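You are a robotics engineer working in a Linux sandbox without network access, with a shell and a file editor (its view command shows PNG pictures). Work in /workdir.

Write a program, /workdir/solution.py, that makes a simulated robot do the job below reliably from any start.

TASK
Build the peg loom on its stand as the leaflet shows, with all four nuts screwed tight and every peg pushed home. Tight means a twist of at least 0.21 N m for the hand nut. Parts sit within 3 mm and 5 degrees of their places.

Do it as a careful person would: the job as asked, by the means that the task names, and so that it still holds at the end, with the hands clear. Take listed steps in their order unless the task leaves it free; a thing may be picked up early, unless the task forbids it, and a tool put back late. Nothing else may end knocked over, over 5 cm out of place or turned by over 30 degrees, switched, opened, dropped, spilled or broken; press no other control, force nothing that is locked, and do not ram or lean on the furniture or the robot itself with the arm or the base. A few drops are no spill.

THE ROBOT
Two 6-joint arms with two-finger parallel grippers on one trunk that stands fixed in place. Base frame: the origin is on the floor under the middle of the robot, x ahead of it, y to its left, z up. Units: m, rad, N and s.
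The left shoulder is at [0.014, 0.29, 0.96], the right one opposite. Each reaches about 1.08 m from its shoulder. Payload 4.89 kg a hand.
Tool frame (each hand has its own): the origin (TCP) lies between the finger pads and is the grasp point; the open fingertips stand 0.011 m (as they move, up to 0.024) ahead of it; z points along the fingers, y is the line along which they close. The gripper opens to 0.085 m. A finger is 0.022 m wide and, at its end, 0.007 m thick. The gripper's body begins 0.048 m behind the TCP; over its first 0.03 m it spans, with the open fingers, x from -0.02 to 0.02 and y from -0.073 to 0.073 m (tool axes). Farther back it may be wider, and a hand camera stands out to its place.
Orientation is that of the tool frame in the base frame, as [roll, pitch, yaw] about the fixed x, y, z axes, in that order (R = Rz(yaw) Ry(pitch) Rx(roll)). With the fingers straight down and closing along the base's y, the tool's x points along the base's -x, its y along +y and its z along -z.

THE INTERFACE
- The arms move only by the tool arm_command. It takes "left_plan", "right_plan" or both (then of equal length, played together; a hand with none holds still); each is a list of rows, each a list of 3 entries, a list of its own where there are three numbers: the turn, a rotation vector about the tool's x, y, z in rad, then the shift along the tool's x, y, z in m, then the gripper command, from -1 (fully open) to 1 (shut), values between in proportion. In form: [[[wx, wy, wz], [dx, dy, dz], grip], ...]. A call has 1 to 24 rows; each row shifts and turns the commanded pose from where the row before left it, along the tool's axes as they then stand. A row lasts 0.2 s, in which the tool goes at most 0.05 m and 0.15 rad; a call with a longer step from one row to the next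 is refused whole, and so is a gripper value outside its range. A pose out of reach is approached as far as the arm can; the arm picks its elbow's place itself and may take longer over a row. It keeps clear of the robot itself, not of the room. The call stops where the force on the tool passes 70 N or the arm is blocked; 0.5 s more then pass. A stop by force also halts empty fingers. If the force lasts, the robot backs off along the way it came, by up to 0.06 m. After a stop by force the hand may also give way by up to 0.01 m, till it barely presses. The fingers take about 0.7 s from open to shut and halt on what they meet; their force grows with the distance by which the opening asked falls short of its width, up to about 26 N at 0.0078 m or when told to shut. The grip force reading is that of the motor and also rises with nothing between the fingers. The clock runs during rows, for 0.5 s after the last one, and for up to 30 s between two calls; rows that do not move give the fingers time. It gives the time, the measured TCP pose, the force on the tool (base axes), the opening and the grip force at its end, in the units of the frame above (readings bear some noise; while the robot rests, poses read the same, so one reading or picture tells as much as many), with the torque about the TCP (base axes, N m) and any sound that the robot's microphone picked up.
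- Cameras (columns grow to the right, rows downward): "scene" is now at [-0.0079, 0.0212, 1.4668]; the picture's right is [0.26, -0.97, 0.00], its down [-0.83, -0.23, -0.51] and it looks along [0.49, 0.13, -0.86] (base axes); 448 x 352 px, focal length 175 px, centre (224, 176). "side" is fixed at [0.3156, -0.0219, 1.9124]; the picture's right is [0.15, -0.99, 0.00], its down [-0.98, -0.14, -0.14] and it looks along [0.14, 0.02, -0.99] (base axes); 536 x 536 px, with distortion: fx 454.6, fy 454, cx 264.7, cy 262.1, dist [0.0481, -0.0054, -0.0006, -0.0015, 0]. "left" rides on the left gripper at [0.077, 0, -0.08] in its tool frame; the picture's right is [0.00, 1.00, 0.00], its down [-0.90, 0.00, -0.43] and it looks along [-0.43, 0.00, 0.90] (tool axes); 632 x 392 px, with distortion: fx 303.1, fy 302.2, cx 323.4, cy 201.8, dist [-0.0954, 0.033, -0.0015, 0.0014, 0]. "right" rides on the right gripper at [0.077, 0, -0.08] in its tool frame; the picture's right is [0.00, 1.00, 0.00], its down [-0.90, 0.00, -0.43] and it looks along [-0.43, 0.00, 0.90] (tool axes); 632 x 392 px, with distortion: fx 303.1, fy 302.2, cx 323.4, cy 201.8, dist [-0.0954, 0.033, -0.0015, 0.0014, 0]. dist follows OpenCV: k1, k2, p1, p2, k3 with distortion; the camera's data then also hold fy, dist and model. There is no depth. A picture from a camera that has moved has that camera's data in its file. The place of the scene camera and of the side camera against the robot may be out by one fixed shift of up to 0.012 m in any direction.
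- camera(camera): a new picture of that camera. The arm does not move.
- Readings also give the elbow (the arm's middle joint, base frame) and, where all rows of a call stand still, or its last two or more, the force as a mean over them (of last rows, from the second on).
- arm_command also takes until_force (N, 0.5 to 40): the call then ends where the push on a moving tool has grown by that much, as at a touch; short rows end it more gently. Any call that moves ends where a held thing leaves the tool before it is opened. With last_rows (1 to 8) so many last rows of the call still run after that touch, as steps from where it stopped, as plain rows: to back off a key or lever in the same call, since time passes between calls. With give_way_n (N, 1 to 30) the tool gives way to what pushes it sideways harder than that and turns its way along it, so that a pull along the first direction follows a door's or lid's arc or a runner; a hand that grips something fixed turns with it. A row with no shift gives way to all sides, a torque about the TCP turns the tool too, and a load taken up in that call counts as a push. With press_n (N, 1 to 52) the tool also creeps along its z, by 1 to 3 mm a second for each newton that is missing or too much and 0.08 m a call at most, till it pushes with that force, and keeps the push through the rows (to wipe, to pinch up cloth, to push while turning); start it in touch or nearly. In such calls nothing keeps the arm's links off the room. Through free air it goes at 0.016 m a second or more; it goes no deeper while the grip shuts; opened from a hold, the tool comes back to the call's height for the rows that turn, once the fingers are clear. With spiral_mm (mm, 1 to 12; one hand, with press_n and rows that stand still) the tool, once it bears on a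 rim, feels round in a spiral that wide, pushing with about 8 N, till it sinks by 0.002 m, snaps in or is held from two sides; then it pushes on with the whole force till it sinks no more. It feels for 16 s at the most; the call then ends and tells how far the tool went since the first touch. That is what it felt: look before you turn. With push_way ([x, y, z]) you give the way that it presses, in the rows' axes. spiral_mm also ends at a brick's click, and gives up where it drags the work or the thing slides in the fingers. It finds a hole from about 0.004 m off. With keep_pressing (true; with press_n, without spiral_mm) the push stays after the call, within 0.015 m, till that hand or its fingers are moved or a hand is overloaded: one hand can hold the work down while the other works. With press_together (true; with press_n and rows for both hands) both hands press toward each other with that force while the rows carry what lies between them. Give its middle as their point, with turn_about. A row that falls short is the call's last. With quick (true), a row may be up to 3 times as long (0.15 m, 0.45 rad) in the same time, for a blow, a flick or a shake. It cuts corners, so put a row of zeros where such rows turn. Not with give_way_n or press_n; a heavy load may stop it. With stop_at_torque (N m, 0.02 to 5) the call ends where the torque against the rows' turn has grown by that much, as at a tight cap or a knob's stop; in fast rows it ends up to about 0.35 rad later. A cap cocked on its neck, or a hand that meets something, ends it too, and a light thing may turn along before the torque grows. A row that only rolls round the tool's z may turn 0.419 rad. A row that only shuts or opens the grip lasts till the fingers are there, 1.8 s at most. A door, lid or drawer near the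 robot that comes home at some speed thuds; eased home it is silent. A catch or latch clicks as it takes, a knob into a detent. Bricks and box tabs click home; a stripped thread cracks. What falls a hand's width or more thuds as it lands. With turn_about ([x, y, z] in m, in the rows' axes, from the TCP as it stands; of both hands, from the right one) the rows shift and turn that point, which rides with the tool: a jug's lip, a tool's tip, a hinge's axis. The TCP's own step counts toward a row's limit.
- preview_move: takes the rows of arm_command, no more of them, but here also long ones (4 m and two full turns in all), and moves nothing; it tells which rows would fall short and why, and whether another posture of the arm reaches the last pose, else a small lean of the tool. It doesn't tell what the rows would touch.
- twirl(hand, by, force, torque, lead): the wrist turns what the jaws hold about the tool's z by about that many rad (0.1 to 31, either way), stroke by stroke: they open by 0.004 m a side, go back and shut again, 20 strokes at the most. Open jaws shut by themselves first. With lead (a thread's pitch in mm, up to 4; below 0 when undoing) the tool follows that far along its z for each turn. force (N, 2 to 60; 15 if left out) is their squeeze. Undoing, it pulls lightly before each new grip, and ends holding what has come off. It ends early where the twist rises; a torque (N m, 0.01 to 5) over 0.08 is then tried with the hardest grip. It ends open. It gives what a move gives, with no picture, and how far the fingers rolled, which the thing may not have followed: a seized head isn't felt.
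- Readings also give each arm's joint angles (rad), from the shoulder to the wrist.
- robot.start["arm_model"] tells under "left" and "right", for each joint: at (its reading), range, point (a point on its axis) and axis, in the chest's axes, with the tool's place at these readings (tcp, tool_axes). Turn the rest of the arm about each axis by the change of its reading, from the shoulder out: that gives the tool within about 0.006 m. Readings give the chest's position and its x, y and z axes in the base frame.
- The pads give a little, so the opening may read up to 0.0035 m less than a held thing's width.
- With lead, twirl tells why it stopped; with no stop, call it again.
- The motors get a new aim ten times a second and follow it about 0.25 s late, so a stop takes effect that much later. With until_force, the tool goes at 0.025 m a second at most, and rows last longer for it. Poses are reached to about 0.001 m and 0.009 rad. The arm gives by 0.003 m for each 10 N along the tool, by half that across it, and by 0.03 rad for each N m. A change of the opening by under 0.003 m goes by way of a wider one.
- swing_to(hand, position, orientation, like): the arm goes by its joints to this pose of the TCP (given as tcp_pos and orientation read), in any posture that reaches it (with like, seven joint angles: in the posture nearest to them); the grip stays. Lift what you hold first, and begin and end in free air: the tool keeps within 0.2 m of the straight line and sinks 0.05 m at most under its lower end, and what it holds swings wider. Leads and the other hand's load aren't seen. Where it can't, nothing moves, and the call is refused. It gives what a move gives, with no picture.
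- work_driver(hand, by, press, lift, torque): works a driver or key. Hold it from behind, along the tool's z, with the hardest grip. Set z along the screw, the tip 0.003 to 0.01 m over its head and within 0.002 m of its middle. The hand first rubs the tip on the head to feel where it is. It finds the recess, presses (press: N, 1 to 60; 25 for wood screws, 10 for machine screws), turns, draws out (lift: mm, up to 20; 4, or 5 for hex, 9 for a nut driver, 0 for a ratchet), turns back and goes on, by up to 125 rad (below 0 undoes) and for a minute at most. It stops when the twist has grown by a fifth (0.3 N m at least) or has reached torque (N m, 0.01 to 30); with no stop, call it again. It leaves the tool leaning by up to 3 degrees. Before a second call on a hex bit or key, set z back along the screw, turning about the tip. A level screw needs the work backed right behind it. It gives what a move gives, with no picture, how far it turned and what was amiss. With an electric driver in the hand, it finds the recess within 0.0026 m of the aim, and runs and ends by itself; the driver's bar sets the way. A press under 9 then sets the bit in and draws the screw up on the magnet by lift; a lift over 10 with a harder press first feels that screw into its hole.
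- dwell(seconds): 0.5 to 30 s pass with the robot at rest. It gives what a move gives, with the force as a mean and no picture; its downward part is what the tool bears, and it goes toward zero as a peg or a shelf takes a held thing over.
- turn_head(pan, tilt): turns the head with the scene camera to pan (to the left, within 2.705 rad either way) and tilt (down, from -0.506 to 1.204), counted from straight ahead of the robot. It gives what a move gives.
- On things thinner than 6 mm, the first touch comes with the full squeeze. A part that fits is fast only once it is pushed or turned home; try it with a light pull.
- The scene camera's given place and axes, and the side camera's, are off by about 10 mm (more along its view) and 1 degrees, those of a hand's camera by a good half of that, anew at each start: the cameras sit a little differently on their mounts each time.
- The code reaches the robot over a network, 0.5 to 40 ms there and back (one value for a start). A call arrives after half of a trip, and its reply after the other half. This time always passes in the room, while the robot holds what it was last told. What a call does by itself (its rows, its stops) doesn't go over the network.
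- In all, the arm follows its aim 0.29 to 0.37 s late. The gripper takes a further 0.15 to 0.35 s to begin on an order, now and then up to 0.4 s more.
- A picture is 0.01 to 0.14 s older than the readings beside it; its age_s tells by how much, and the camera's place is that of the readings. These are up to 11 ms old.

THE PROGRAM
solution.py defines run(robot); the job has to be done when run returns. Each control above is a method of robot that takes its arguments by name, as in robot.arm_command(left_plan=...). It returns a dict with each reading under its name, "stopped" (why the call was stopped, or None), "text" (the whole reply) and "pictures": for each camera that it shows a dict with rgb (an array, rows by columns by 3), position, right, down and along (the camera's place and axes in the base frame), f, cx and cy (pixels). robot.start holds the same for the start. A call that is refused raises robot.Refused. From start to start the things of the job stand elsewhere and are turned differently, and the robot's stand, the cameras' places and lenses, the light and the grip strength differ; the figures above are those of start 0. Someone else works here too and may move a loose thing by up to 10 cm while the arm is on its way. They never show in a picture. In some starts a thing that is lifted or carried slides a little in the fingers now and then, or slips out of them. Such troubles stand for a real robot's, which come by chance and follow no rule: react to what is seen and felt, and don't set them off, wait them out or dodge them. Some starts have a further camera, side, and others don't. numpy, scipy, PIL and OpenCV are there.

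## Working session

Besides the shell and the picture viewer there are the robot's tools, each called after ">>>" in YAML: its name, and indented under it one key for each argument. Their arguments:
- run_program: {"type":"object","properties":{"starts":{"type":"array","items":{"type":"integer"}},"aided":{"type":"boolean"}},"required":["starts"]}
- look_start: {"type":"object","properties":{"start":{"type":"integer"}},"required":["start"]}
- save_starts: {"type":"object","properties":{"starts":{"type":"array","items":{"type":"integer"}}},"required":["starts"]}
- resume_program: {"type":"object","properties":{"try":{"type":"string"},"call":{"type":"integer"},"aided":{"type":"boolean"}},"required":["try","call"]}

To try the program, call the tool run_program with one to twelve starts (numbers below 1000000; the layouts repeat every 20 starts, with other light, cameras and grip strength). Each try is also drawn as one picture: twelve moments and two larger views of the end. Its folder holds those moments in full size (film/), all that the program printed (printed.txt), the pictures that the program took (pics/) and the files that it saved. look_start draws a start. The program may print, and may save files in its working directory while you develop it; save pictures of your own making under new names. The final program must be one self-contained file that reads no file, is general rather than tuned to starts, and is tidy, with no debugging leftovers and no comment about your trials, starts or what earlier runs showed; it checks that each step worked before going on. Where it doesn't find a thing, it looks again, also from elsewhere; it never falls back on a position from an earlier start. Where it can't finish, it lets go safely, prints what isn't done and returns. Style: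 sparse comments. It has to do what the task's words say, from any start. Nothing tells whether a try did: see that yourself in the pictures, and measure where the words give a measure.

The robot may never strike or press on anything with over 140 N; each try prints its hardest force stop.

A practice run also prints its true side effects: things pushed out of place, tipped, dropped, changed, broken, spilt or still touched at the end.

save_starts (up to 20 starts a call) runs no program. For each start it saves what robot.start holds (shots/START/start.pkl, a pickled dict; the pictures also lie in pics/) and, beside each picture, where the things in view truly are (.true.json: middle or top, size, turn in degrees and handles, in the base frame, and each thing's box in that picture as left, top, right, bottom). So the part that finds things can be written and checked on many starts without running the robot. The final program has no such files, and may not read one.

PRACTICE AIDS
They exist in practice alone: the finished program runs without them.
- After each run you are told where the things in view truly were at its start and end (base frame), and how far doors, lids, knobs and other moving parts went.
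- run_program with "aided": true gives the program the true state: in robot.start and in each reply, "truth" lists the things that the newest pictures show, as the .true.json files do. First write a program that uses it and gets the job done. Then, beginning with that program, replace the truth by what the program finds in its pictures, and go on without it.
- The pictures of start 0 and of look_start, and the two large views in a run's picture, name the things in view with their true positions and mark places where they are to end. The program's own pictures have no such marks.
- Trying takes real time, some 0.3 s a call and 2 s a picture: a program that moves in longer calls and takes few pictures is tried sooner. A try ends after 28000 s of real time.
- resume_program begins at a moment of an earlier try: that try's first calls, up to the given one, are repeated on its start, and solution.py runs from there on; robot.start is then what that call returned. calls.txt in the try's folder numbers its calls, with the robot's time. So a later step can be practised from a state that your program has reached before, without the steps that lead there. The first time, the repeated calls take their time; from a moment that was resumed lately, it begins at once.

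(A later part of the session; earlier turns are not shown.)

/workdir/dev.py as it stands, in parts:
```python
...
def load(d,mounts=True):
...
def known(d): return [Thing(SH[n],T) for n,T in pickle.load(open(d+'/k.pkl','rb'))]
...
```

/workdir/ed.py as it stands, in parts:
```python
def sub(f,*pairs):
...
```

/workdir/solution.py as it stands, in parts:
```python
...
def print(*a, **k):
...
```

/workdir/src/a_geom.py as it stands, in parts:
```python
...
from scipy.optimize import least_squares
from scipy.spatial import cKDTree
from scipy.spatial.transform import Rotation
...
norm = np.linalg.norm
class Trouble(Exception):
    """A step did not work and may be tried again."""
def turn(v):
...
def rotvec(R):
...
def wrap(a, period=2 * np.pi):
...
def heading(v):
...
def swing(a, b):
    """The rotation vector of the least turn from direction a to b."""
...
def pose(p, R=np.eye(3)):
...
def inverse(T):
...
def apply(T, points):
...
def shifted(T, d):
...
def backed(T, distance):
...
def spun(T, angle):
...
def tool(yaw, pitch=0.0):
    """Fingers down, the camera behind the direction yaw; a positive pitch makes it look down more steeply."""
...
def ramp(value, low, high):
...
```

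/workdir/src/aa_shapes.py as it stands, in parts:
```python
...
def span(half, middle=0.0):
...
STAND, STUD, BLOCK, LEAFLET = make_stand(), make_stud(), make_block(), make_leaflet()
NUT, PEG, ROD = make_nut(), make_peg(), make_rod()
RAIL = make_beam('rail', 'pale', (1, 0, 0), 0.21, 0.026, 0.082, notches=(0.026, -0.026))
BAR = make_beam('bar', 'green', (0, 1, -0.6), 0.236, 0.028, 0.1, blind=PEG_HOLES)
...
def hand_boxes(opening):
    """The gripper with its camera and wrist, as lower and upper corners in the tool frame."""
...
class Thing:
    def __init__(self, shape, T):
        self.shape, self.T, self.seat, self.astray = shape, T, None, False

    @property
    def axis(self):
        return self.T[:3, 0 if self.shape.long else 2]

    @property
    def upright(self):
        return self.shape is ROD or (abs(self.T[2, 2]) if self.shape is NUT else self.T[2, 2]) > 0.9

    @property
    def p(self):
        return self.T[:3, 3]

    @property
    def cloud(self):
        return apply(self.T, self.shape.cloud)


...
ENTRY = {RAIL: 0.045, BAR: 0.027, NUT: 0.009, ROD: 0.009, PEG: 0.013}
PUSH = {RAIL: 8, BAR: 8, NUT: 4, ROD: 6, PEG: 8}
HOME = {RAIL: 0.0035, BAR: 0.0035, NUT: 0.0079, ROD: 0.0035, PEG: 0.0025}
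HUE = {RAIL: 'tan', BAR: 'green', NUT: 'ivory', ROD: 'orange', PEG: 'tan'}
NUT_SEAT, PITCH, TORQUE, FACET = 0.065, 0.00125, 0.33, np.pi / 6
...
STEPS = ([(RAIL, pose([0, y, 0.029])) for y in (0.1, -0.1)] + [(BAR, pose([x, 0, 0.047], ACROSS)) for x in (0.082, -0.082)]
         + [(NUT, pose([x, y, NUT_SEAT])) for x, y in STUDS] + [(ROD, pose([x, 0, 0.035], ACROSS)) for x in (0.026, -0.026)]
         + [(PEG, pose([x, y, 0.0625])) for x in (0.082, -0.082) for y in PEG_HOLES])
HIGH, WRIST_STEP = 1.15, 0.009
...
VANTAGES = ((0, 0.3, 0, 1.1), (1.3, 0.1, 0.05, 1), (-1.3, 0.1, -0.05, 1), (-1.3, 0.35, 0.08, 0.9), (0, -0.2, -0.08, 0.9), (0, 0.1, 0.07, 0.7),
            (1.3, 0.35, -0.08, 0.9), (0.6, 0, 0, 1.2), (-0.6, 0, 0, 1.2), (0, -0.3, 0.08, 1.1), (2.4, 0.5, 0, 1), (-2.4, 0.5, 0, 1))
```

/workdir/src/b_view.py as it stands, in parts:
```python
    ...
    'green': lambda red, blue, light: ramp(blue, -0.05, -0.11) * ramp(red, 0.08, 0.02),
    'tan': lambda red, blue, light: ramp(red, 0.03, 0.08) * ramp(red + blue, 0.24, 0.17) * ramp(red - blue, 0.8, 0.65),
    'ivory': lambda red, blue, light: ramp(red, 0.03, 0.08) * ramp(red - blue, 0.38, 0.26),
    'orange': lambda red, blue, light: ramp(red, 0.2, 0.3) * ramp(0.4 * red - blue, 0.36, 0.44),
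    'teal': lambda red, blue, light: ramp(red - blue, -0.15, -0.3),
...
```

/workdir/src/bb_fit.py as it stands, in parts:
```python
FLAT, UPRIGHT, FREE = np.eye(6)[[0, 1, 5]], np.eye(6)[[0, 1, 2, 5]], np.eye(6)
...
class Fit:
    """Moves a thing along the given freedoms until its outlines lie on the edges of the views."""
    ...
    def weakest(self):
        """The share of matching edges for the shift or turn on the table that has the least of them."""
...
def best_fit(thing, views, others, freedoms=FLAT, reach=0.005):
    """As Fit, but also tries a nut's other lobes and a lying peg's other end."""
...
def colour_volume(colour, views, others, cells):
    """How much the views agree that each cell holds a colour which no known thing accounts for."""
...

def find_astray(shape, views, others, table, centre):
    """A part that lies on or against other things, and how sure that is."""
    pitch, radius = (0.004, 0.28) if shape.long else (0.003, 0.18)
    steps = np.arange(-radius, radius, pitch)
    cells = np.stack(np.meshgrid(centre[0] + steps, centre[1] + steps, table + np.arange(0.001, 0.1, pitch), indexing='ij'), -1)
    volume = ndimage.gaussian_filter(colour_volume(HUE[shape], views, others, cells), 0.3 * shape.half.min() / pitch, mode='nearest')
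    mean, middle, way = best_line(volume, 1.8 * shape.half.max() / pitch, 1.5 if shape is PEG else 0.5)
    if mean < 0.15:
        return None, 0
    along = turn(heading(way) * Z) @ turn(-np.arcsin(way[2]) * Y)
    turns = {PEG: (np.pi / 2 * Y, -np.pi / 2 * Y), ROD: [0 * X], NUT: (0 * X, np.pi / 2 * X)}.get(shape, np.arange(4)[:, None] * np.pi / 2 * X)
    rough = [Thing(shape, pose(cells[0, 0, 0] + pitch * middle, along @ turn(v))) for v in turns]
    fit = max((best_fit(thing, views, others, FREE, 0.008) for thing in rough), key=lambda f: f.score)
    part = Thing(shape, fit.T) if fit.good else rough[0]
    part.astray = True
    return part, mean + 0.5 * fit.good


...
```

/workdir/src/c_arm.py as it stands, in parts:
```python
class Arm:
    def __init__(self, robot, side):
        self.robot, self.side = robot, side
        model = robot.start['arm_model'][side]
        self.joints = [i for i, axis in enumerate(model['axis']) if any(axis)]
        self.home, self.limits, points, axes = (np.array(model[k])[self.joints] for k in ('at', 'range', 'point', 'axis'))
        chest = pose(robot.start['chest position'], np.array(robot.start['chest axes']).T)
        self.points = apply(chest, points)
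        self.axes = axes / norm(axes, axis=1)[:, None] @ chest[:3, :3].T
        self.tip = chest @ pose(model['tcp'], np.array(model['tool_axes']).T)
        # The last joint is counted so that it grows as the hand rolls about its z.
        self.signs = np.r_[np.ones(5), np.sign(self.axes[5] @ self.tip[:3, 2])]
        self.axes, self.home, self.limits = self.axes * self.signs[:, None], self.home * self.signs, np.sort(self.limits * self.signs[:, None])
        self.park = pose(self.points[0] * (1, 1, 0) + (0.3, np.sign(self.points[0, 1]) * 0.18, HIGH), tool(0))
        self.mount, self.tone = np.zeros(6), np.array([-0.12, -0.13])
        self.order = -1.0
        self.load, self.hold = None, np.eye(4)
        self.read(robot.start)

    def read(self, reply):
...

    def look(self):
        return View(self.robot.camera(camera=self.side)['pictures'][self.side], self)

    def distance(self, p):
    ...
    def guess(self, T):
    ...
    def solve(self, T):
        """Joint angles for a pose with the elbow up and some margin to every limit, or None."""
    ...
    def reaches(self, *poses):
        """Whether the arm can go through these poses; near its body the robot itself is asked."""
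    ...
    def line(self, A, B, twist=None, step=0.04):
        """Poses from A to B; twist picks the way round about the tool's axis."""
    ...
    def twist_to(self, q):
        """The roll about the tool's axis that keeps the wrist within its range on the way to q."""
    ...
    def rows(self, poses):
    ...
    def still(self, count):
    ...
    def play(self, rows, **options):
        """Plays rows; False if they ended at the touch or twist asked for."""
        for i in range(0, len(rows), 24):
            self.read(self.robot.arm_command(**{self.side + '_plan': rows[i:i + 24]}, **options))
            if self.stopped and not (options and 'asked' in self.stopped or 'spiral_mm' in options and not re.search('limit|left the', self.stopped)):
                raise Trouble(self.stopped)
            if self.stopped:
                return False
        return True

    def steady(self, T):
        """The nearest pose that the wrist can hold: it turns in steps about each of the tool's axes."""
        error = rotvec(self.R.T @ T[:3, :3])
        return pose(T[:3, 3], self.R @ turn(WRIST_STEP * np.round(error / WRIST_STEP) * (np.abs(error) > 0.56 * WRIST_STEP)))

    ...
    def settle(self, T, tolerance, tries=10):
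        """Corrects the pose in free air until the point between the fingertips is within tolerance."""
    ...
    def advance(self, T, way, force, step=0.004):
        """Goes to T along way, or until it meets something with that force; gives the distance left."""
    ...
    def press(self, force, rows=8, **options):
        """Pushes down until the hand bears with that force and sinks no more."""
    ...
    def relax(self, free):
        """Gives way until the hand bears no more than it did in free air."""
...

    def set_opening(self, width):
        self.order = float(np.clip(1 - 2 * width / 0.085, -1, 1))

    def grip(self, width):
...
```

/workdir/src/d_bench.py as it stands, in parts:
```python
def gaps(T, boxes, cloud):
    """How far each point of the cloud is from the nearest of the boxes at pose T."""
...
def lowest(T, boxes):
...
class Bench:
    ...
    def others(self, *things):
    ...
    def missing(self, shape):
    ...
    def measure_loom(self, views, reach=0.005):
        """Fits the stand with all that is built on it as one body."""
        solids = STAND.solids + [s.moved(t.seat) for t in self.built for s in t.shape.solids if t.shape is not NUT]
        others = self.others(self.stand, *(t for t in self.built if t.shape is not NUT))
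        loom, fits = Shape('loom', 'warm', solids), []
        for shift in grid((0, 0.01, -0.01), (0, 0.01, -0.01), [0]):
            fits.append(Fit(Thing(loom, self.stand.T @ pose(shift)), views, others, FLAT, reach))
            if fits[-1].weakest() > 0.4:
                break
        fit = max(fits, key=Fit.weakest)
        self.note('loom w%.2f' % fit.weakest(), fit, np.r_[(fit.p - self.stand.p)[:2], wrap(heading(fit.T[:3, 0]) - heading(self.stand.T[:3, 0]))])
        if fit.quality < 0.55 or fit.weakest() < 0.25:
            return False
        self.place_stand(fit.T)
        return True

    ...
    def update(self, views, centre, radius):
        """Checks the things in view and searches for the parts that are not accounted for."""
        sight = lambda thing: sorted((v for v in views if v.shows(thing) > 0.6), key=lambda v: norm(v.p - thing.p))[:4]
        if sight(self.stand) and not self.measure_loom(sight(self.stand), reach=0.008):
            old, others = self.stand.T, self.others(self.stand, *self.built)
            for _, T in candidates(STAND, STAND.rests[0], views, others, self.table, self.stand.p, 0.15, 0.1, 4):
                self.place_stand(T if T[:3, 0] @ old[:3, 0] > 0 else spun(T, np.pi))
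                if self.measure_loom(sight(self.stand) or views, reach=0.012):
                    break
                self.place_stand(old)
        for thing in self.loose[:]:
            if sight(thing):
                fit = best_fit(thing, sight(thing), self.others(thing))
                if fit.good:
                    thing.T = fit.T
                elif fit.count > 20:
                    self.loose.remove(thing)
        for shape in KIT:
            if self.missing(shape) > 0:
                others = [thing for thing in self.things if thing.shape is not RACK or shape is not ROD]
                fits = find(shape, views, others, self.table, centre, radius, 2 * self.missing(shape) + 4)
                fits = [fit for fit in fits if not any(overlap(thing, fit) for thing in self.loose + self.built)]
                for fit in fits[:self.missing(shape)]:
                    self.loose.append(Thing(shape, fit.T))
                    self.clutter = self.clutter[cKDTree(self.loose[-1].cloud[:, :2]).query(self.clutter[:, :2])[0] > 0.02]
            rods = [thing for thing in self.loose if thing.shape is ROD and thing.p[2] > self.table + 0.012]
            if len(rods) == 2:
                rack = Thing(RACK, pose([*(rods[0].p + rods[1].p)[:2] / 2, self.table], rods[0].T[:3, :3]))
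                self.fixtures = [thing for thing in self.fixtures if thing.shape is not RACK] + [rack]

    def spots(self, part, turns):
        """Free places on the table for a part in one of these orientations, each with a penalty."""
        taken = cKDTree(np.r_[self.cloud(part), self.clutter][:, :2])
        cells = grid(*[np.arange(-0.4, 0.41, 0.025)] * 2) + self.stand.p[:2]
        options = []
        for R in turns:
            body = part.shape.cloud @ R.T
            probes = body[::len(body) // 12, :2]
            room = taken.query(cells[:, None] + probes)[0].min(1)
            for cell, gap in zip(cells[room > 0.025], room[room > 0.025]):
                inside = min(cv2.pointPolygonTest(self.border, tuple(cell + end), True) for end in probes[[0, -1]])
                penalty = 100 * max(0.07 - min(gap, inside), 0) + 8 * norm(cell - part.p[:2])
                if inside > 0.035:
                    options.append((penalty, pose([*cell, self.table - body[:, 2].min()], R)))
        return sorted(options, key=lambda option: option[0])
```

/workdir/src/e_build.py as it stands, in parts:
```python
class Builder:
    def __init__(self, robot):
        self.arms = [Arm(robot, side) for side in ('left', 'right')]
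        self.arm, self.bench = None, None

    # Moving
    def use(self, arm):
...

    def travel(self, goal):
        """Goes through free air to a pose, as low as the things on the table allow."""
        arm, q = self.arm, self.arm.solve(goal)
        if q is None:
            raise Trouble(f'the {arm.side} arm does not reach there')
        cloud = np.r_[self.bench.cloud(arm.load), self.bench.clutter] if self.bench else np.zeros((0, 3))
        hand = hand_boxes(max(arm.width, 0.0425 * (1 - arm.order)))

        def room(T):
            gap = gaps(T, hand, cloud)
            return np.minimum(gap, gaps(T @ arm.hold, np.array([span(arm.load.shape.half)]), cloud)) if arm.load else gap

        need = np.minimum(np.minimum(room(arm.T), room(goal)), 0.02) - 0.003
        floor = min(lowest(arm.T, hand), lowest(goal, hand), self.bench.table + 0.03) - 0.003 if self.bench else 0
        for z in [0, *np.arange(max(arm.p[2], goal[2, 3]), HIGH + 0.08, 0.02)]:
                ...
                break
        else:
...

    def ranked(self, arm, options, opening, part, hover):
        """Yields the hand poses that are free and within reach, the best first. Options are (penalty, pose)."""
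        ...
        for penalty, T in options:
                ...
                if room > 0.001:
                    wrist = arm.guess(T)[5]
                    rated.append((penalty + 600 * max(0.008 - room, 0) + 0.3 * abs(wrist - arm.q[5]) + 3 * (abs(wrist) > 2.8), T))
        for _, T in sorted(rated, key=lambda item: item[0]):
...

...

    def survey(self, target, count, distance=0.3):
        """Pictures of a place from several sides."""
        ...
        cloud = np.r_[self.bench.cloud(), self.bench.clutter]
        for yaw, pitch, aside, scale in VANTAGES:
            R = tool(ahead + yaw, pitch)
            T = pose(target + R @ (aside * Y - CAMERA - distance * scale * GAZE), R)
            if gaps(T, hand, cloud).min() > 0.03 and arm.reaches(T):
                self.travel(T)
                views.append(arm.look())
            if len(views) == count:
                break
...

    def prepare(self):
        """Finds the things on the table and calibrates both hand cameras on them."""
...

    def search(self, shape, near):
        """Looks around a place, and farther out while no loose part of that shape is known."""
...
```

View /workdir/v/a.png

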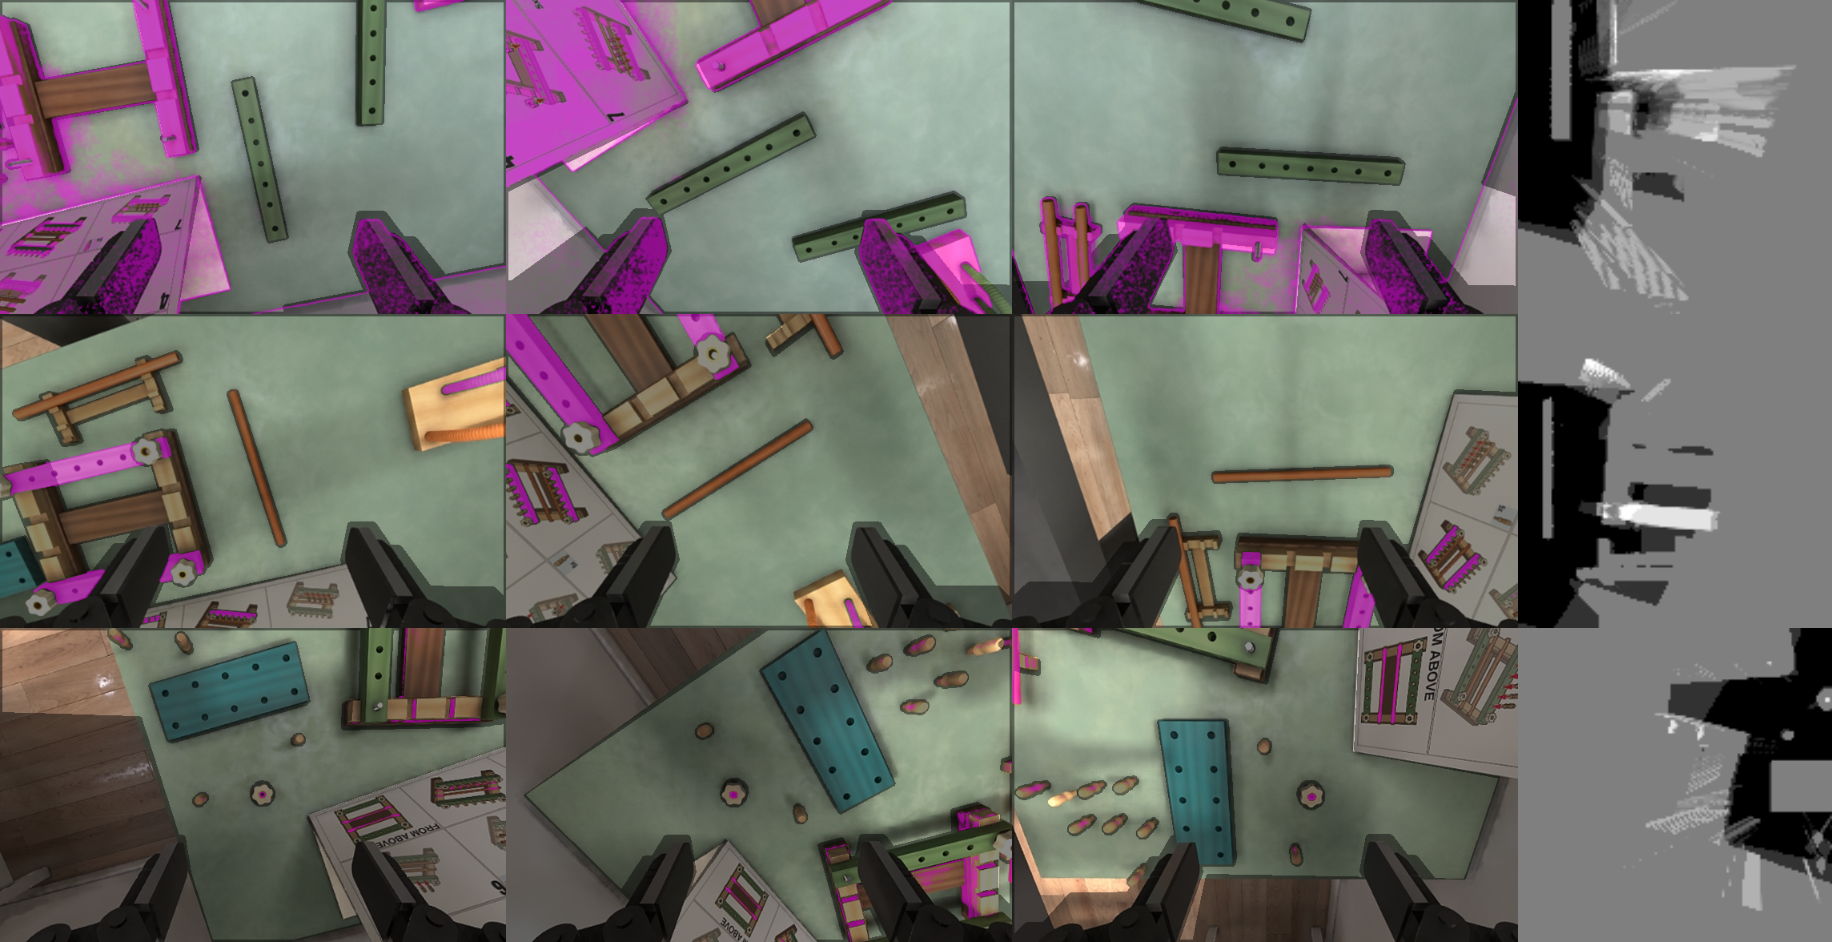

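```bash
cd /workdir && python - <<'E'
from ed import sub
sub('aa_shapes.py',("HUE = {RAIL: 'tan',","HUE = {RAIL: 'pine',"))
sub('b_view.py',
("""    'tan': lambda red, blue, light: ramp(red, 0.03, 0.08) * ramp(red + blue, 0.24, 0.17) * ramp(red - blue, 0.8, 0.65),
    'ivory': lambda red, blue, light: ramp(red, 0.03, 0.08) * ramp(red - blue, 0.38, 0.26),
""","""    'tan': lambda red, blue, light: ramp(red - blue, 0.2, 0.3) * ramp(red, 0.06, 0.12) * ramp(red + blue, 0.24, 0.17),
    'pine': lambda red, blue, light: ramp(red, 0.05, 0.1) * ramp(red + blue, 0.26, 0.19),
    'ivory': lambda red, blue, light: ramp(red, 0.05, 0.1) * ramp(red - blue, 0.38, 0.26),
"""))
sub('bb_fit.py',
("def find_astray(shape, views, others, table, centre):","def find_astray(shape, views, others, table, centre, allowed):"),
("""    volume = ndimage.gaussian_filter(colour_volume(HUE[shape], views, others, cells), 0.3 * shape.half.min() / pitch, mode='nearest')
""","""    volume = colour_volume(HUE[shape], views, others, cells)
    volume[~allowed(cells[:, :, 0].reshape(-1, 3)).reshape(volume.shape[:2])] = -0.1
    volume = ndimage.gaussian_filter(volume, 0.3 * shape.half.min() / pitch, mode='nearest')
"""))
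sub('c_arm.py',
("""        self.load, self.hold = None, np.eye(4)
""","""        self.load, self.hold, self.grip_width = None, np.eye(4), 0.0
"""),
("""    def look(self):""","""    @property
    def holding(self):
        return self.load is not None and self.width > max(self.grip_width - 0.0065, 0.004)

    def look(self):"""),
("""            self.read(self.robot.arm_command(**{self.side + '_plan': rows[i:i + 24]}, **options))
""","""            self.read(self.robot.arm_command(**{self.side + '_plan': rows[i:i + 24]}, **options))
            if self.load and not self.holding:
                raise Trouble(f'the {self.load.shape.name} has slipped out')
"""),
("""    def set_opening(self, width):""","""    def roll(self, angle, rate=0.4, lead=0.0, **options):
        \"\"\"Turns about the tool's axis by at most rate in a row, and goes along it by lead for each full turn.\"\"\"
        count = int(abs(angle) / rate) + 1
        return self.play([[[0, 0, angle / count], [0, 0, lead * angle / count / (2 * np.pi)], self.order]] * count + self.still(2), **options)

    def set_opening(self, width):"""))
sub('d_bench.py',
("""        for thing in self.loose[:]:
            if sight(thing):""","""        self.loose = [thing for thing in self.loose if not thing.astray]
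        for thing in self.loose[:]:
            if sight(thing):"""),
("""    def spots(self, part, turns):""","""    def open_to_parts(self, points):
        \"\"\"Which points are over the table, apart from the clutter and not under or behind a leaflet.\"\"\"
        planes = ConvexHull(self.border[:, 0]).equations
        allowed = (points[:, :2] @ planes[:, :2].T + planes[:, 2]).max(1) < 0
        for sheet in (thing for thing in self.fixtures if thing.shape is LEAFLET):
            x, y, _ = apply(inverse(sheet.T), points).T
            allowed &= (x < -0.01) | (x > 0.25) | (np.abs(y) > 0.25)
        return allowed & (cKDTree(self.clutter[:, :2]).query(points[:, :2])[0] > 0.02)

    def find_astray(self, shape, views, centre):
        return find_astray(shape, views, self.things, self.table, centre, self.open_to_parts)

    def fills(self, part, seat):
        target = Thing(part.shape, self.stand.T @ seat)
        error = (part.p - target.p) * (1, 1, 0.25 if part.shape is NUT else 1)
        return norm(error) < 0.0025 and part.upright and abs(part.axis @ target.axis) > 0.997

    def in_the_way(self, part):
        return part.astray or (np.abs(apply(inverse(self.stand.T), part.cloud)[:, :2]) < (0.098, 0.117)).all(1).any()

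    def count_built(self, part, seat):
        self.loose.remove(part)
        self.built.append(part)
        part.seat, part.astray = seat, False

    def due(self):
        \"\"\"The steps whose places are still empty.\"\"\"
        return [(shape, seat) for shape, seat in STEPS if not any(t.shape is shape and np.allclose(t.seat[:2, 3], seat[:2, 3]) for t in self.built)]

    def spots(self, part, turns):"""),
("""        if fit.quality < 0.55 or fit.weakest() < 0.25:""","""        if fit.quality < 0.45 or fit.weakest() < 0.25:"""))
sub('a_geom.py',("from scipy.spatial import cKDTree","from scipy.spatial import ConvexHull, cKDTree"))
E
python - <<'E'
s=open('/workdir/src/e_build.py').read()
head=s[:s.index('    def search(self')]
head=head.replace("""        self.arm, self.bench = None, None
""","""        self.refused, self.random = robot.Refused, np.random.default_rng(0)
        self.arm, self.bench, self.place, self.free, self.failures = None, None, None, None, 0
""").replace("""                    wrist = arm.guess(T)[5]
""","""                    wrist, penalty = arm.guess(T)[5], penalty + self.failures * self.random.random()
""").replace("""            if gaps(T, hand, cloud).min() > 0.03 and arm.reaches(T):
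                self.travel(T)
                views.append(arm.look())
""","""            path = gaps(T, hand, cloud).min() > 0.03 and arm.reaches(T) and self.route(T)
            if path:
                arm.follow(path)
                views.append(arm.look())
""")
a=head.index('    def travel(self');b=head.index('    def ranked(')
head=head[:a]+'''    def route(self, goal):
        """Poses through free air to a goal, as low as the things on the table allow, or None."""
        arm, q = self.arm, self.arm.solve(goal)
        if q is None:
            return None
        cloud = np.r_[self.bench.cloud(arm.load), self.bench.clutter] if self.bench else np.zeros((0, 3))
        hand = hand_boxes(max(arm.width, 0.0425 * (1 - arm.order)))

        def room(T):
            gap = gaps(T, hand, cloud)
            return np.minimum(gap, gaps(T @ arm.hold, np.array([span(arm.load.shape.half)]), cloud)) if arm.load else gap

        need = np.minimum(np.minimum(room(arm.T), room(goal)), 0.02) - 0.003
        floor = min(lowest(arm.T, hand), lowest(goal, hand), self.bench.table + 0.03) - 0.003 if self.bench else 0
        for z in [0, *np.arange(max(arm.p[2], goal[2, 3]), HIGH + 0.08, 0.02)]:
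            up, over = (shifted(T, max(z - T[2, 3], 0) * Z) for T in (arm.T, goal))
            path = arm.line(arm.T, up) + arm.line(up, over, arm.twist_to(q)) + arm.line(over, goal)
            if all(lowest(T, hand) > floor and (room(T) >= need).all() for T in path) and all(arm.solve(T) is not None for T in path[::3]):
                return path
        return None

    def travel(self, goal):
        path = self.route(goal)
        if path is None:
            raise Trouble(f'no free way for the {self.arm.side} arm')
        self.arm.follow(path)

'''+head[b:]
tail='''    def look_at(self, place, count):
        self.use(min(self.arms, key=lambda arm: abs(arm.distance(place) - 0.5) + 0.15 * (arm is not self.arm)))
        return self.survey(np.array([*place[:2], self.bench.table]), count, 0.32)

    def search(self, shape):
        """Looks around the place of the last work, and farther out while no loose part of that shape is known."""
        bench, guesses = self.bench, []
        sweep = [bench.stand.p + turn(a * Z) @ (0.24 * X) for a in (1.6, -1.6, 3.1, -0.7, 0.7, -2.4, 2.4)]
        for i, place in enumerate([self.place, bench.stand.p] + sweep):
            views = self.look_at(place, 3)
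            if views:
                bench.update(views, place, 0.28)
            if views and bench.missing(shape) > 0:
                guesses.append(bench.find_astray(shape, views + self.survey(place, 2, 0.26, first=3), place))
                self.note('astray', None, [guesses[-1][1] / 1000, *(guesses[-1][0].p if guesses[-1][0] else ())])
                if guesses[-1][1] > 0.55:
                    break
            if bench.missing(shape) <= 0 or i > 0 and any(part.shape is shape for part in bench.loose):
                return
        if guesses and max(sure for _, sure in guesses) > 0.25:
            bench.loose.append(max(guesses, key=lambda guess: guess[1])[0])

    # Handling

    def pinches(self, part, yaws, pitches, offsets, tips, width):
        """Hand poses whose fingertips reach down to that height around points along the part, with penalties."""
        pads, options = hand_boxes(width)[:2], []
        for yaw, pitch, offset in itertools.product(yaws, pitches, offsets):
            T = pose(part.p + offset, tool(yaw, pitch)) @ pose((0.011 * np.sin(pitch), 0, 0.003 - pads[0, 1, 2]))
            height = max(tips + offset[2], self.bench.table + 0.002)
            options.append((8 * abs(pitch) + 100 * norm(offset), shifted(T, (height - lowest(T, pads)) * Z)))
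        return options

    def grasps(self, part):
        """The hand poses that pinch a part squarely, and the width that they meet."""
        shape, standing = part.shape, abs(part.axis[2]) > 0.7
        yaws = np.arange(24) * np.pi / 12 if standing else heading(part.axis) + np.array([0, np.pi])
        if standing and shape is NUT:
            yaws = heading(part.T[:3, 0]) + (np.arange(12) + 0.5) * FACET
        width = 2 * (shape.half[np.abs(part.T[2, 1:3]).argmin() + 1] if shape.long else shape.half[0])
        offsets = (0, 0.02, -0.02, 0.04, -0.04) if shape.long else (0.009,) if shape is PEG and not standing else (0,)
        pitches = (0, 0.96, 0.8, -0.6, -0.8) if not part.upright else (0,) if standing else (0, 0.25, -0.25, 0.5, -0.5)
        tips = part.p[2] - (0.0005 if shape is PEG and standing else 0.008 if shape is ROD else 0.0045)
        return self.pinches(part, yaws, pitches, np.outer(offsets, part.axis), tips, width), width

    @staticmethod
    def places(shape, targets, hold):
        """Hand poses that bring a held part to one of the targets, in any of its equivalent turns."""
        turns = (0, np.pi) if shape.long else np.arange(24) * np.pi / 12
        return [(penalty, spun(T, angle) @ inverse(hold)) for penalty, T in targets for angle in turns]

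    def by_reach(self, *places):
        return sorted(self.arms, key=lambda arm: sum(abs(arm.distance(p) - 0.52) for p in places) + 0.15 * (arm is not self.arm))

    def plan(self, part, targets):
        """An arm and a grasp with which the part can be taken and brought to one of the targets."""
        options, width = self.grasps(part)
        for slack, arm in itertools.product((0.014, 0.008), self.by_reach(part.p, targets[0][1][:3, 3])):
            for grasp in itertools.islice(self.ranked(arm, options, width + slack, part, 0.08), 12):
                places = self.places(part.shape, targets, inverse(grasp) @ part.T)
                if next(self.ranked(arm, places, width + 0.01, part, 0.06), None) is not None:
                    return arm, inverse(part.T) @ grasp, width, slack
        return None

    def inspect(self, part, grasp):
        """Fits a part from above the hand pose that grasps it."""
        arm = self.arm
        wide = part.shape.long and self.route(grasp @ pose((0.03, 0, -0.15)))
        if wide:
            arm.follow(wide)
        else:
            self.travel(backed(grasp, 0.08))
        view = arm.look()
        return best_fit(part, [view], self.bench.others(part), FLAT, 0.008), view

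    def pinch(self, part, grasp, width, leeway):
        """Goes down to a grasp, unless it is held up by more than the leeway, and shuts the fingers."""
        arm, way = self.arm, grasp[:3, 2]
        above = backed(grasp, (part.cloud[:, 2].max() + 0.005 + leeway - lowest(grasp, hand_boxes(width)[:2])) / -way[2])
        self.travel(above)
        arm.settle(above, 0.001)
        self.free = arm.force
        left = arm.advance(grasp, way, 5)
        if left > leeway:
            raise Trouble(f'the fingers met something beside the {part.shape.name}')
        arm.settle(backed(grasp, (left + 0.002) * bool(arm.stopped and left > 0.0015)), 0.0007, 3)
        arm.grip(0)
        arm.grip_width = arm.width

    def take(self, part, arm, grasp, width, slack):
        self.use(arm)
        arm.set_opening(width + slack)
        planned, self.place = part.T @ grasp, part.p
        fit, _ = self.inspect(part, planned)
        if not fit.good:
            raise Trouble(f'the {part.shape.name} is not where it was')
        if abs(part.axis[2]) > 0.7:
            facet = wrap(heading(fit.T[:3, 0]) - heading(part.T[:3, 0]), FACET) * (part.shape is NUT)
            grasp = spun(shifted(planned, fit.p - part.p), facet)
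        elif fit.T[:3, 2] @ part.T[:3, 2] > 0:
            grasp = fit.T @ grasp
        else:
            part.T = fit.T
            raise Trouble(f'the {part.shape.name} lies the other way round')
        part.T = fit.T
        self.pinch(part, grasp, width, 0.0015)
        self.note('width', None, [arm.width])
        if not -0.0055 < arm.width - width < 0.003:
            raise Trouble(f'the {part.shape.name} was not caught squarely')
        # The pads centre the part and square it up, so only its pitch and its place along them are as seen.
        seen, meant = inverse(arm.T) @ part.T, inverse(grasp) @ part.T
        pitch = rotvec(seen[:3, :3] @ meant[:3, :3].T)[1]
        arm.load, arm.hold = part, pose(seen[:3, 3] * (1, 0, 1), turn(pitch * Y) @ meant[:3, :3])

    def lift(self):
        """Raises the held part straight up until it is clear of all that is next to it."""
        arm = self.arm
        cloud, body = self.bench.cloud(arm.load), arm.load.cloud
        near = cloud[cKDTree(body[:, :2]).query(cloud[:, :2])[0] < 0.012, 2]
        arm.step(shifted(arm.T, np.clip(near.max(initial=0) + 0.02 - body[:, 2].min(), 0.035, 0.08) * Z))

    def release(self):
        arm = self.arm
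        arm.load = None
        arm.grip(arm.width + 0.012)
        arm.step(backed(arm.T, 0.045), 0.012)

    def set_down(self, targets):
        """Puts the held part on the table."""
        arm, part = self.arm, self.arm.load
        goal = next(self.ranked(arm, self.places(part.shape, targets, arm.hold), arm.width + 0.012, part, 0.06), None)
        if goal is None:
            raise Trouble(f'no free place for the {part.shape.name}')
        self.travel(shifted(goal, 0.04 * Z))
        arm.settle(shifted(goal, (0.03 if part.astray else 0.012) * Z), 0.002)
        free = arm.force
        arm.advance(shifted(goal, -0.003 * Z), -Z, 3, 0.002)
        arm.relax(free)
        self.release()
        part.T, self.place = shifted(part.T, (self.bench.table - part.cloud[:, 2].min()) * Z), part.p

    def put_aside(self):
        """Lays the held part on the open table, the way up that it is nearest to."""
        part = self.arm.load
        up = min((rest[2, :3] for rest in part.shape.rests), key=lambda side: -side @ part.T[2, :3])
        level = turn(swing(part.axis, part.axis * (1, 1, 0) if abs(part.axis[2]) < 0.7 else np.sign(part.axis[2]) * Z)) @ part.T[:3, :3]
        if part.shape is not ROD and up @ level[2] > 0.95:
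            level = turn(swing(level @ up, Z)) @ level
        spots = self.bench.spots(part, [turn(a * Z) @ level for a in np.arange(4 if part.shape.long else 1) * np.pi / 4])
        self.set_down(spots[:4] + spots[4:400:20])

    def relay(self, part, turns):
        """Moves a part to a free place on the table, in one of these orientations; False if that can't be done."""
        spots = self.bench.spots(part, turns)
        targets = spots[:4] + spots[4:400:20]
        way = targets and self.plan(part, targets)
        if way:
            self.take(part, *way)
            self.lift()
            self.set_down(targets)
        return bool(way)

    def rough_grasps(self, part):
        """Yields arms, hand poses, widths and openings that get some hold on a part which lies awkwardly."""
        long, extent = part.shape.long, part.cloud - part.p
        offsets = np.outer((0, 0.025, -0.025, 0.05, -0.05) if long else (0, 0.008, -0.008), part.axis)
        for skew in (0,) if long else (0, np.pi / 2, 0.35, -0.35, 1.2, -1.2, 0.8, -0.8):
            yaws = heading(part.axis) + skew + np.array([0, np.pi])
            width = np.ptp(extent @ tool(yaws[0])[:, 1])
            shifts = [offset * (long or skew < 0.5) + d * tool(yaws[0])[:, 0] for offset in offsets for d in ((0,) if long else (0, 0.008, -0.008))]
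            options = self.pinches(part, yaws, (0, 0.3, -0.3, 0.6, -0.6, 0.9), shifts, part.p[2] - 0.005, width)
            for slack, arm in itertools.product((0.02, 0.01), self.by_reach(part.p)):
                for grasp in self.ranked(arm, options, width + slack, part, 0.08):
                    yield arm, grasp, width, width + slack

    def rescue(self, part):
        """Takes a part that lies awkwardly to the open table and looks how it came to rest."""
        self.place = part.p
        arm, grasp, width, opening = next(self.rough_grasps(part), (None,) * 4)
        if arm is None:
            raise Trouble(f'the fingers can not get at the {part.shape.name}')
        self.use(arm)
        arm.set_opening(opening)
        self.travel(backed(grasp, 0.08))
        self.pinch(part, grasp, width, 0.008)
        self.note('rough width', None, [arm.width, width])
        if arm.width < 0.005:
            raise Trouble(f'the fingers missed the {part.shape.name}')
        hold = inverse(arm.T) @ part.T
        part.astray, arm.grip_width = True, 0.0
        arm.load, arm.hold = part, pose(hold[:3, 3] * (1, 0, 1), hold[:3, :3])
        arm.step(backed(arm.T, 0.04), 0.01)
        self.lift()
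        self.put_aside()
        self.search(part.shape)

    # Assembling

    def check_hold(self, view):
        """Takes a slide of the part between the pads into account."""
        arm = self.arm
        freedoms = np.array([[*Z, 0, 0, 0], [*arm.R[:, 0], 0, 0, 0], [0, 0, 0, *arm.R[:, 1]]])[:3 if arm.load.shape in (RAIL, BAR) else 1]
        fits = [best_fit(Thing(arm.load.shape, shifted(arm.load.T, -drop * Z)), [view], [], freedoms, 0.003) for drop in (0, 0.004, 0.008)]
        fit = max(fits, key=lambda f: f.score + 0.05 * (f is fits[0]))
        self.note('hold', fit, np.r_[arm.R.T @ (fit.p - arm.load.p), rotvec(fit.T[:3, :3] @ arm.load.T[:3, :3].T) @ arm.R[:, 1]])
        if fit.good:
            arm.load.T, arm.hold = fit.T, inverse(arm.T) @ pose(fit.p, fit.T[:3, :3] if arm.load.shape.long else arm.load.T[:3, :3])

    def guided(self, shape, target, view):
        """Corrects a target by the very studs or holes that the part is to meet."""
        bench = self.bench
        if shape is NUT:
            guide = Thing(STUD, pose([*target[:2, 3], bench.table]))
            fit = Fit(guide, [view], [self.arm.load], FLAT[:2], 0.003)
        elif shape in (BAR, PEG):
            guide = bench.stand if shape is BAR else min((t for t in bench.built if t.shape is BAR), key=lambda t: norm(t.p - target[:3, 3]))
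            fit = Fit(guide, [view], bench.others(guide, bench.stand), FLAT, 0.002)
        else:
            return target
        closer = fit.T @ inverse(guide.T) @ target
        self.note('guide', fit, np.r_[closer[:2, 3] - target[:2, 3], rotvec(closer[:3, :3] @ target[:3, :3].T)[2]])
        return closer if fit.quality > 0.45 and norm(closer[:3, 3] - target[:3, 3]) < (0.002 if shape is BAR else 0.005) else target

    def aim(self, seat):
        """Measures the loom and the held part from above; gives the hand pose that seats the part."""
        arm, bench, part = self.arm, self.bench, self.arm.load
        options = self.places(part.shape, [(0, bench.stand.T @ seat)], arm.hold)
        if part.shape is NUT:
            options = [(abs(arm.guess(T)[5] + 2.4), T) for _, T in options]
        goal = next(self.ranked(arm, options, arm.width + 0.012, part, 0.06), None)
        if goal is None:
            raise Trouble(f'the place of the {part.shape.name} is out of reach')
        seat = inverse(bench.stand.T) @ goal @ arm.hold
        hover = shifted(goal, (ENTRY[part.shape] + 0.045) * Z)
        aside = shifted(hover, bench.stand.T[:3, :3] @ (seat[:3, 3] * (0, -1, 0)) if part.shape is RAIL else 0.03 * goal[:3, 0])
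        self.travel(aside if part.shape.long and arm.solve(aside) is not None else hover)
        view = arm.look()
        self.check_hold(view)
        if not bench.measure_loom([view]):
            raise Trouble('the stand is not where it was')
        return self.guided(part.shape, bench.stand.T @ seat, view) @ inverse(arm.hold)

    def note(self, *args):
        pass

    def insert(self, goal):
        """Lowers the held part onto its studs or into its notches or hole; False if it stays above its seat."""
        arm, part = self.arm, self.arm.load
        entry, force, home, seat = ENTRY[part.shape], PUSH[part.shape], HOME[part.shape], (goal @ arm.hold)[2, 3]
        self.travel(shifted(goal, (entry + 0.012) * Z))
        arm.settle(shifted(goal, (entry + 0.003) * Z), 0.00045)
        self.note('above', None, np.r_[(arm.p - goal[:3, 3])[:2], rotvec(arm.R @ goal[:3, :3].T)])
        free, start = arm.force, arm.q[5]
        arm.press(force)
        self.note('insert', None, np.r_[(arm.p - goal[:3, 3])[:2], part.p[2] - seat, (arm.force - free) / 1000])
        if part.shape is NUT:
            home = max(home, part.p[2] - seat - 0.0005)
            arm.roll(self.wrist_range(part)[1] - start, press_n=force)
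            self.note('first turn', None, np.r_[(arm.p - goal[:3, 3])[:2], part.p[2] - seat, (arm.q[5] - start) / 1000, (arm.force - free) / 1000])
            part.left = 0.0076 - PITCH * (arm.q[5] - start) / (2 * np.pi)
            if part.p[2] - seat > home:
                arm.roll(start - arm.q[5])
                return False
        else:
            if part.p[2] - seat > home:
                self.check_hold(arm.look())
            if part.p[2] - seat > entry - 0.003:
                arm.press(force, 4, spiral_mm=3)
                self.note('spiral', None, np.r_[(arm.p - goal[:3, 3])[:2], part.p[2] - seat, (arm.force - free) / 1000])
            if part.p[2] - seat > home or part.shape is PEG:
                arm.press(1.6 * force, 5)
                self.note('harder', None, np.r_[(arm.p - goal[:3, 3])[:2], part.p[2] - seat, (arm.force - free) / 1000])
        done = part.p[2] - seat < home
        arm.relax(free)
        return done

    def wrist_range(self, nut):
        """The wrist angles between which the hand can turn about the vertical where it is."""
        arm = self.arm
        cloud, hand = self.bench.cloud(nut), hand_boxes(arm.width + 0.012)
        ends = [arm.q[5], arm.q[5]]
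        for i, step in enumerate((-0.1, 0.1)):
            while abs(ends[i] + step) < 2.85 and gaps(spun(arm.T, arm.q[5] - ends[i] - step), hand, cloud).min() > 0.003:
                ends[i] += step
        return ends

    def tighten(self, nut):
        """Runs a nut down its stud stroke by stroke, then turns it slowly until it twice stands the torque."""
        way = self.plan(nut, [(0, nut.T)])
        if way is None:
            raise Trouble('the nut is out of reach')
        self.take(nut, *way)
        arm, free, torque = self.arm, self.free, max(TORQUE - 0.02 * self.failures, 0.27)
        arm.load, over = None, arm.p - nut.seat[2, 3] * Z
        (low, high), stops, strained = self.wrist_range(nut), 0, 0.0
        for _ in range(60):
            quick = min(2 * np.pi * (nut.seat[2, 3] - NUT_SEAT) / PITCH - 0.8, high - arm.q[5])
            if high - arm.q[5] < 0.4 and not stops:
                arm.relax(free)
                arm.grip(arm.grip_width + 0.012)
                arm.roll(-FACET * int((arm.q[5] - low) / FACET))
                arm.settle(pose(over + nut.seat[2, 3] * Z, turn(swing(arm.R[:, 2], -Z)) @ arm.R), 0.0007, 3)
                arm.grip(0)
                continue
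            start, twist = arm.q[5], arm.torque[2]
            if quick > 0.2 and not strained:
                strained = 0.01 * (not arm.roll(quick, lead=PITCH, stop_at_torque=0.15))
            else:
                # Pressing on the nut keeps the stand from turning along.
                ended = arm.roll(0.15 if stops else 0.39, 0.05, press_n=6, stop_at_torque=max(torque - twist, 0.05))
                stops = 0 if ended else stops + 1
                strained += (arm.q[5] - start) * (abs(arm.torque[2]) > 0.1)
            nut.seat = shifted(nut.seat, -min(PITCH * (arm.q[5] - start) / (2 * np.pi), nut.seat[2, 3] - NUT_SEAT) * Z)
            self.note('stroke %d' % bool(arm.stopped), None, np.r_[arm.p - over - NUT_SEAT * Z, nut.seat[2, 3] - NUT_SEAT, arm.width, np.r_[arm.q[5] - start, arm.torque[2], arm.force[2] - free[2]] / 1000])
            if stops == 2 or strained > 1.2 or norm((arm.p - over)[:2]) > 0.005:
                break
        arm.relax(free)
        self.release()
        if stops < 2:
            raise Trouble('the nut does not get tight')
        nut.seat = pose([*nut.seat[:2, 3], NUT_SEAT])
        self.confirm(nut, nut.seat)
        return True

    def confirm(self, part, seat):
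        """Looks whether the part just let go of sits in its place."""
        bench = self.bench
        level = turn(swing(part.axis, part.axis * (1, 1, 0)) if part.shape is ROD else swing(part.T[:3, 2] * np.sign(part.T[2, 2]), Z))
        part.T = pose([*part.p[:2], bench.table + seat[2, 3]], level @ part.T[:3, :3])
        fit, view = self.inspect(part, backed(self.arm.T, -0.045))
        bench.measure_loom([view], 0.008)
        part.T = fit.T
        self.note('seated', fit, fit.p - (bench.stand.T @ seat)[:3, 3])
        if not fit.good or not bench.fills(part, seat):
            raise Trouble(f'the {part.shape.name} is not in its place')

    def fetch(self, shape, target):
        """Takes a part that can go straight to the target, or else gets one ready and gives None."""
        parts = sorted((t for t in self.bench.loose if t.shape is shape), key=lambda t: (not t.upright, norm(t.p - target[:3, 3])))
        if not parts:
            raise Trouble(f'no loose {shape.name} is in sight')
        for part in parts:
            way = part.upright and self.plan(part, [(0, target)])
            if way:
                self.take(part, *way)
                return part
        for part in parts:
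            leans = (0, 0.4, 0.8) if shape is NUT and not part.upright else (0,)
            if self.relay(part, [turn(a * Z) @ turn(lean * X) for lean in leans for a in np.arange(4 if shape.long else 1) * np.pi / 4]):
                return None
        self.rescue(parts[0])
        return None

    def install(self, shape, seat):
        """Brings a part to its seat; False if something else had to be seen to first."""
        bench = self.bench
        for part in bench.loose:
            if part.shape is shape and bench.fills(part, seat):
                bench.count_built(part, pose([*seat[:2, 3], max(part.p[2] - bench.table, seat[2, 3]) if shape is NUT else seat[2, 3]], seat[:3, :3]))
                return True
            if bench.in_the_way(part):
                self.rescue(part)
                return False
        part = self.fetch(shape, bench.stand.T @ seat)
        if part is None:
            return False
        for _ in range(2):
            self.lift()
            if self.insert(self.aim(seat)):
                break
        else:
            raise Trouble(f'the {shape.name} does not go in')
        seat, self.place = shifted(seat, part.left * Z) if shape is NUT else seat, part.p
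        self.release()
        self.confirm(part, seat)
        bench.count_built(part, seat)
        return True

    def recover(self, shape):
        """Frees the hand and looks how things stand."""
        arm = self.arm
        if arm.holding:
            self.lift()
            self.put_aside()
        else:
            if arm.load in self.bench.loose:
                self.bench.loose.remove(arm.load)
                self.place = arm.p
            self.release()
        self.search(shape)

    def persist(self, shape, action, *arguments):
        self.failures, troubled = 0, False
        for _ in range(12):
            try:
                if troubled:
                    self.recover(shape)
                    troubled = False
                if action(*arguments):
                    return
            except (Trouble, self.refused) as trouble:
                print('trying again:', trouble)
                self.failures, troubled = self.failures + 1, True
        raise Trouble(f'gave up on a {shape.name}')

    def audit(self):
        """Looks over the whole loom; a rod or peg that has left its place becomes due again."""
        bench = self.bench
        views = self.look_at(bench.stand.p, 3)
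        bench.measure_loom(views)
        for part in [t for t in bench.built if t.shape in (ROD, PEG)]:
            fit = Fit(part, views, bench.others(part, bench.stand), UPRIGHT, 0.003)
            self.note('audit ' + part.shape.name, fit, fit.p - part.p)

    def build(self):
        self.prepare()
        self.place = self.bench.stand.p
        for shape, seat in self.bench.due():
            self.persist(shape, self.install, shape, seat)
            if shape is NUT:
                self.persist(shape, self.tighten, self.bench.built[-1])
        self.audit()
        self.travel(self.arm.park)

    def work(self):
        try:
            self.build()
        except Trouble as trouble:
            print('not finished:', trouble)


def run(robot):
    Builder(robot).work()
'''
head=head.replace("def survey(self, target, count, distance=0.3):","def survey(self, target, count, distance=0.3, first=0):").replace("in VANTAGES:","in VANTAGES[first:]:")
tail=tail.replace("self.survey(place, 2, 0.26, first=3)","self.look_at(place, 2, 0.27, 3)").replace("def look_at(self, place, count):","def look_at(self, place, count, distance=0.32, first=0):").replace("count, 0.32)","count, distance, first)")
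open('/workdir/src/e_build.py','w').write(head+tail)
import sys;sys.path.insert(0,'/workdir')
from ed import sub
sub('c_arm.py',("""    def steady(self, T):""","""    def follow(self, path):
        self.play(self.rows(path) + self.still(3))
        if norm(self.p - path[-1][:3, 3]) > 0.02:
            raise Trouble(f'the {self.side} arm fell short')

    def steady(self, T):"""))
E
python mk.py; python -m pyflakes solution.py 2>&1 | head
```

```text
1678 lines
python3.13: No module named pyflakes
```

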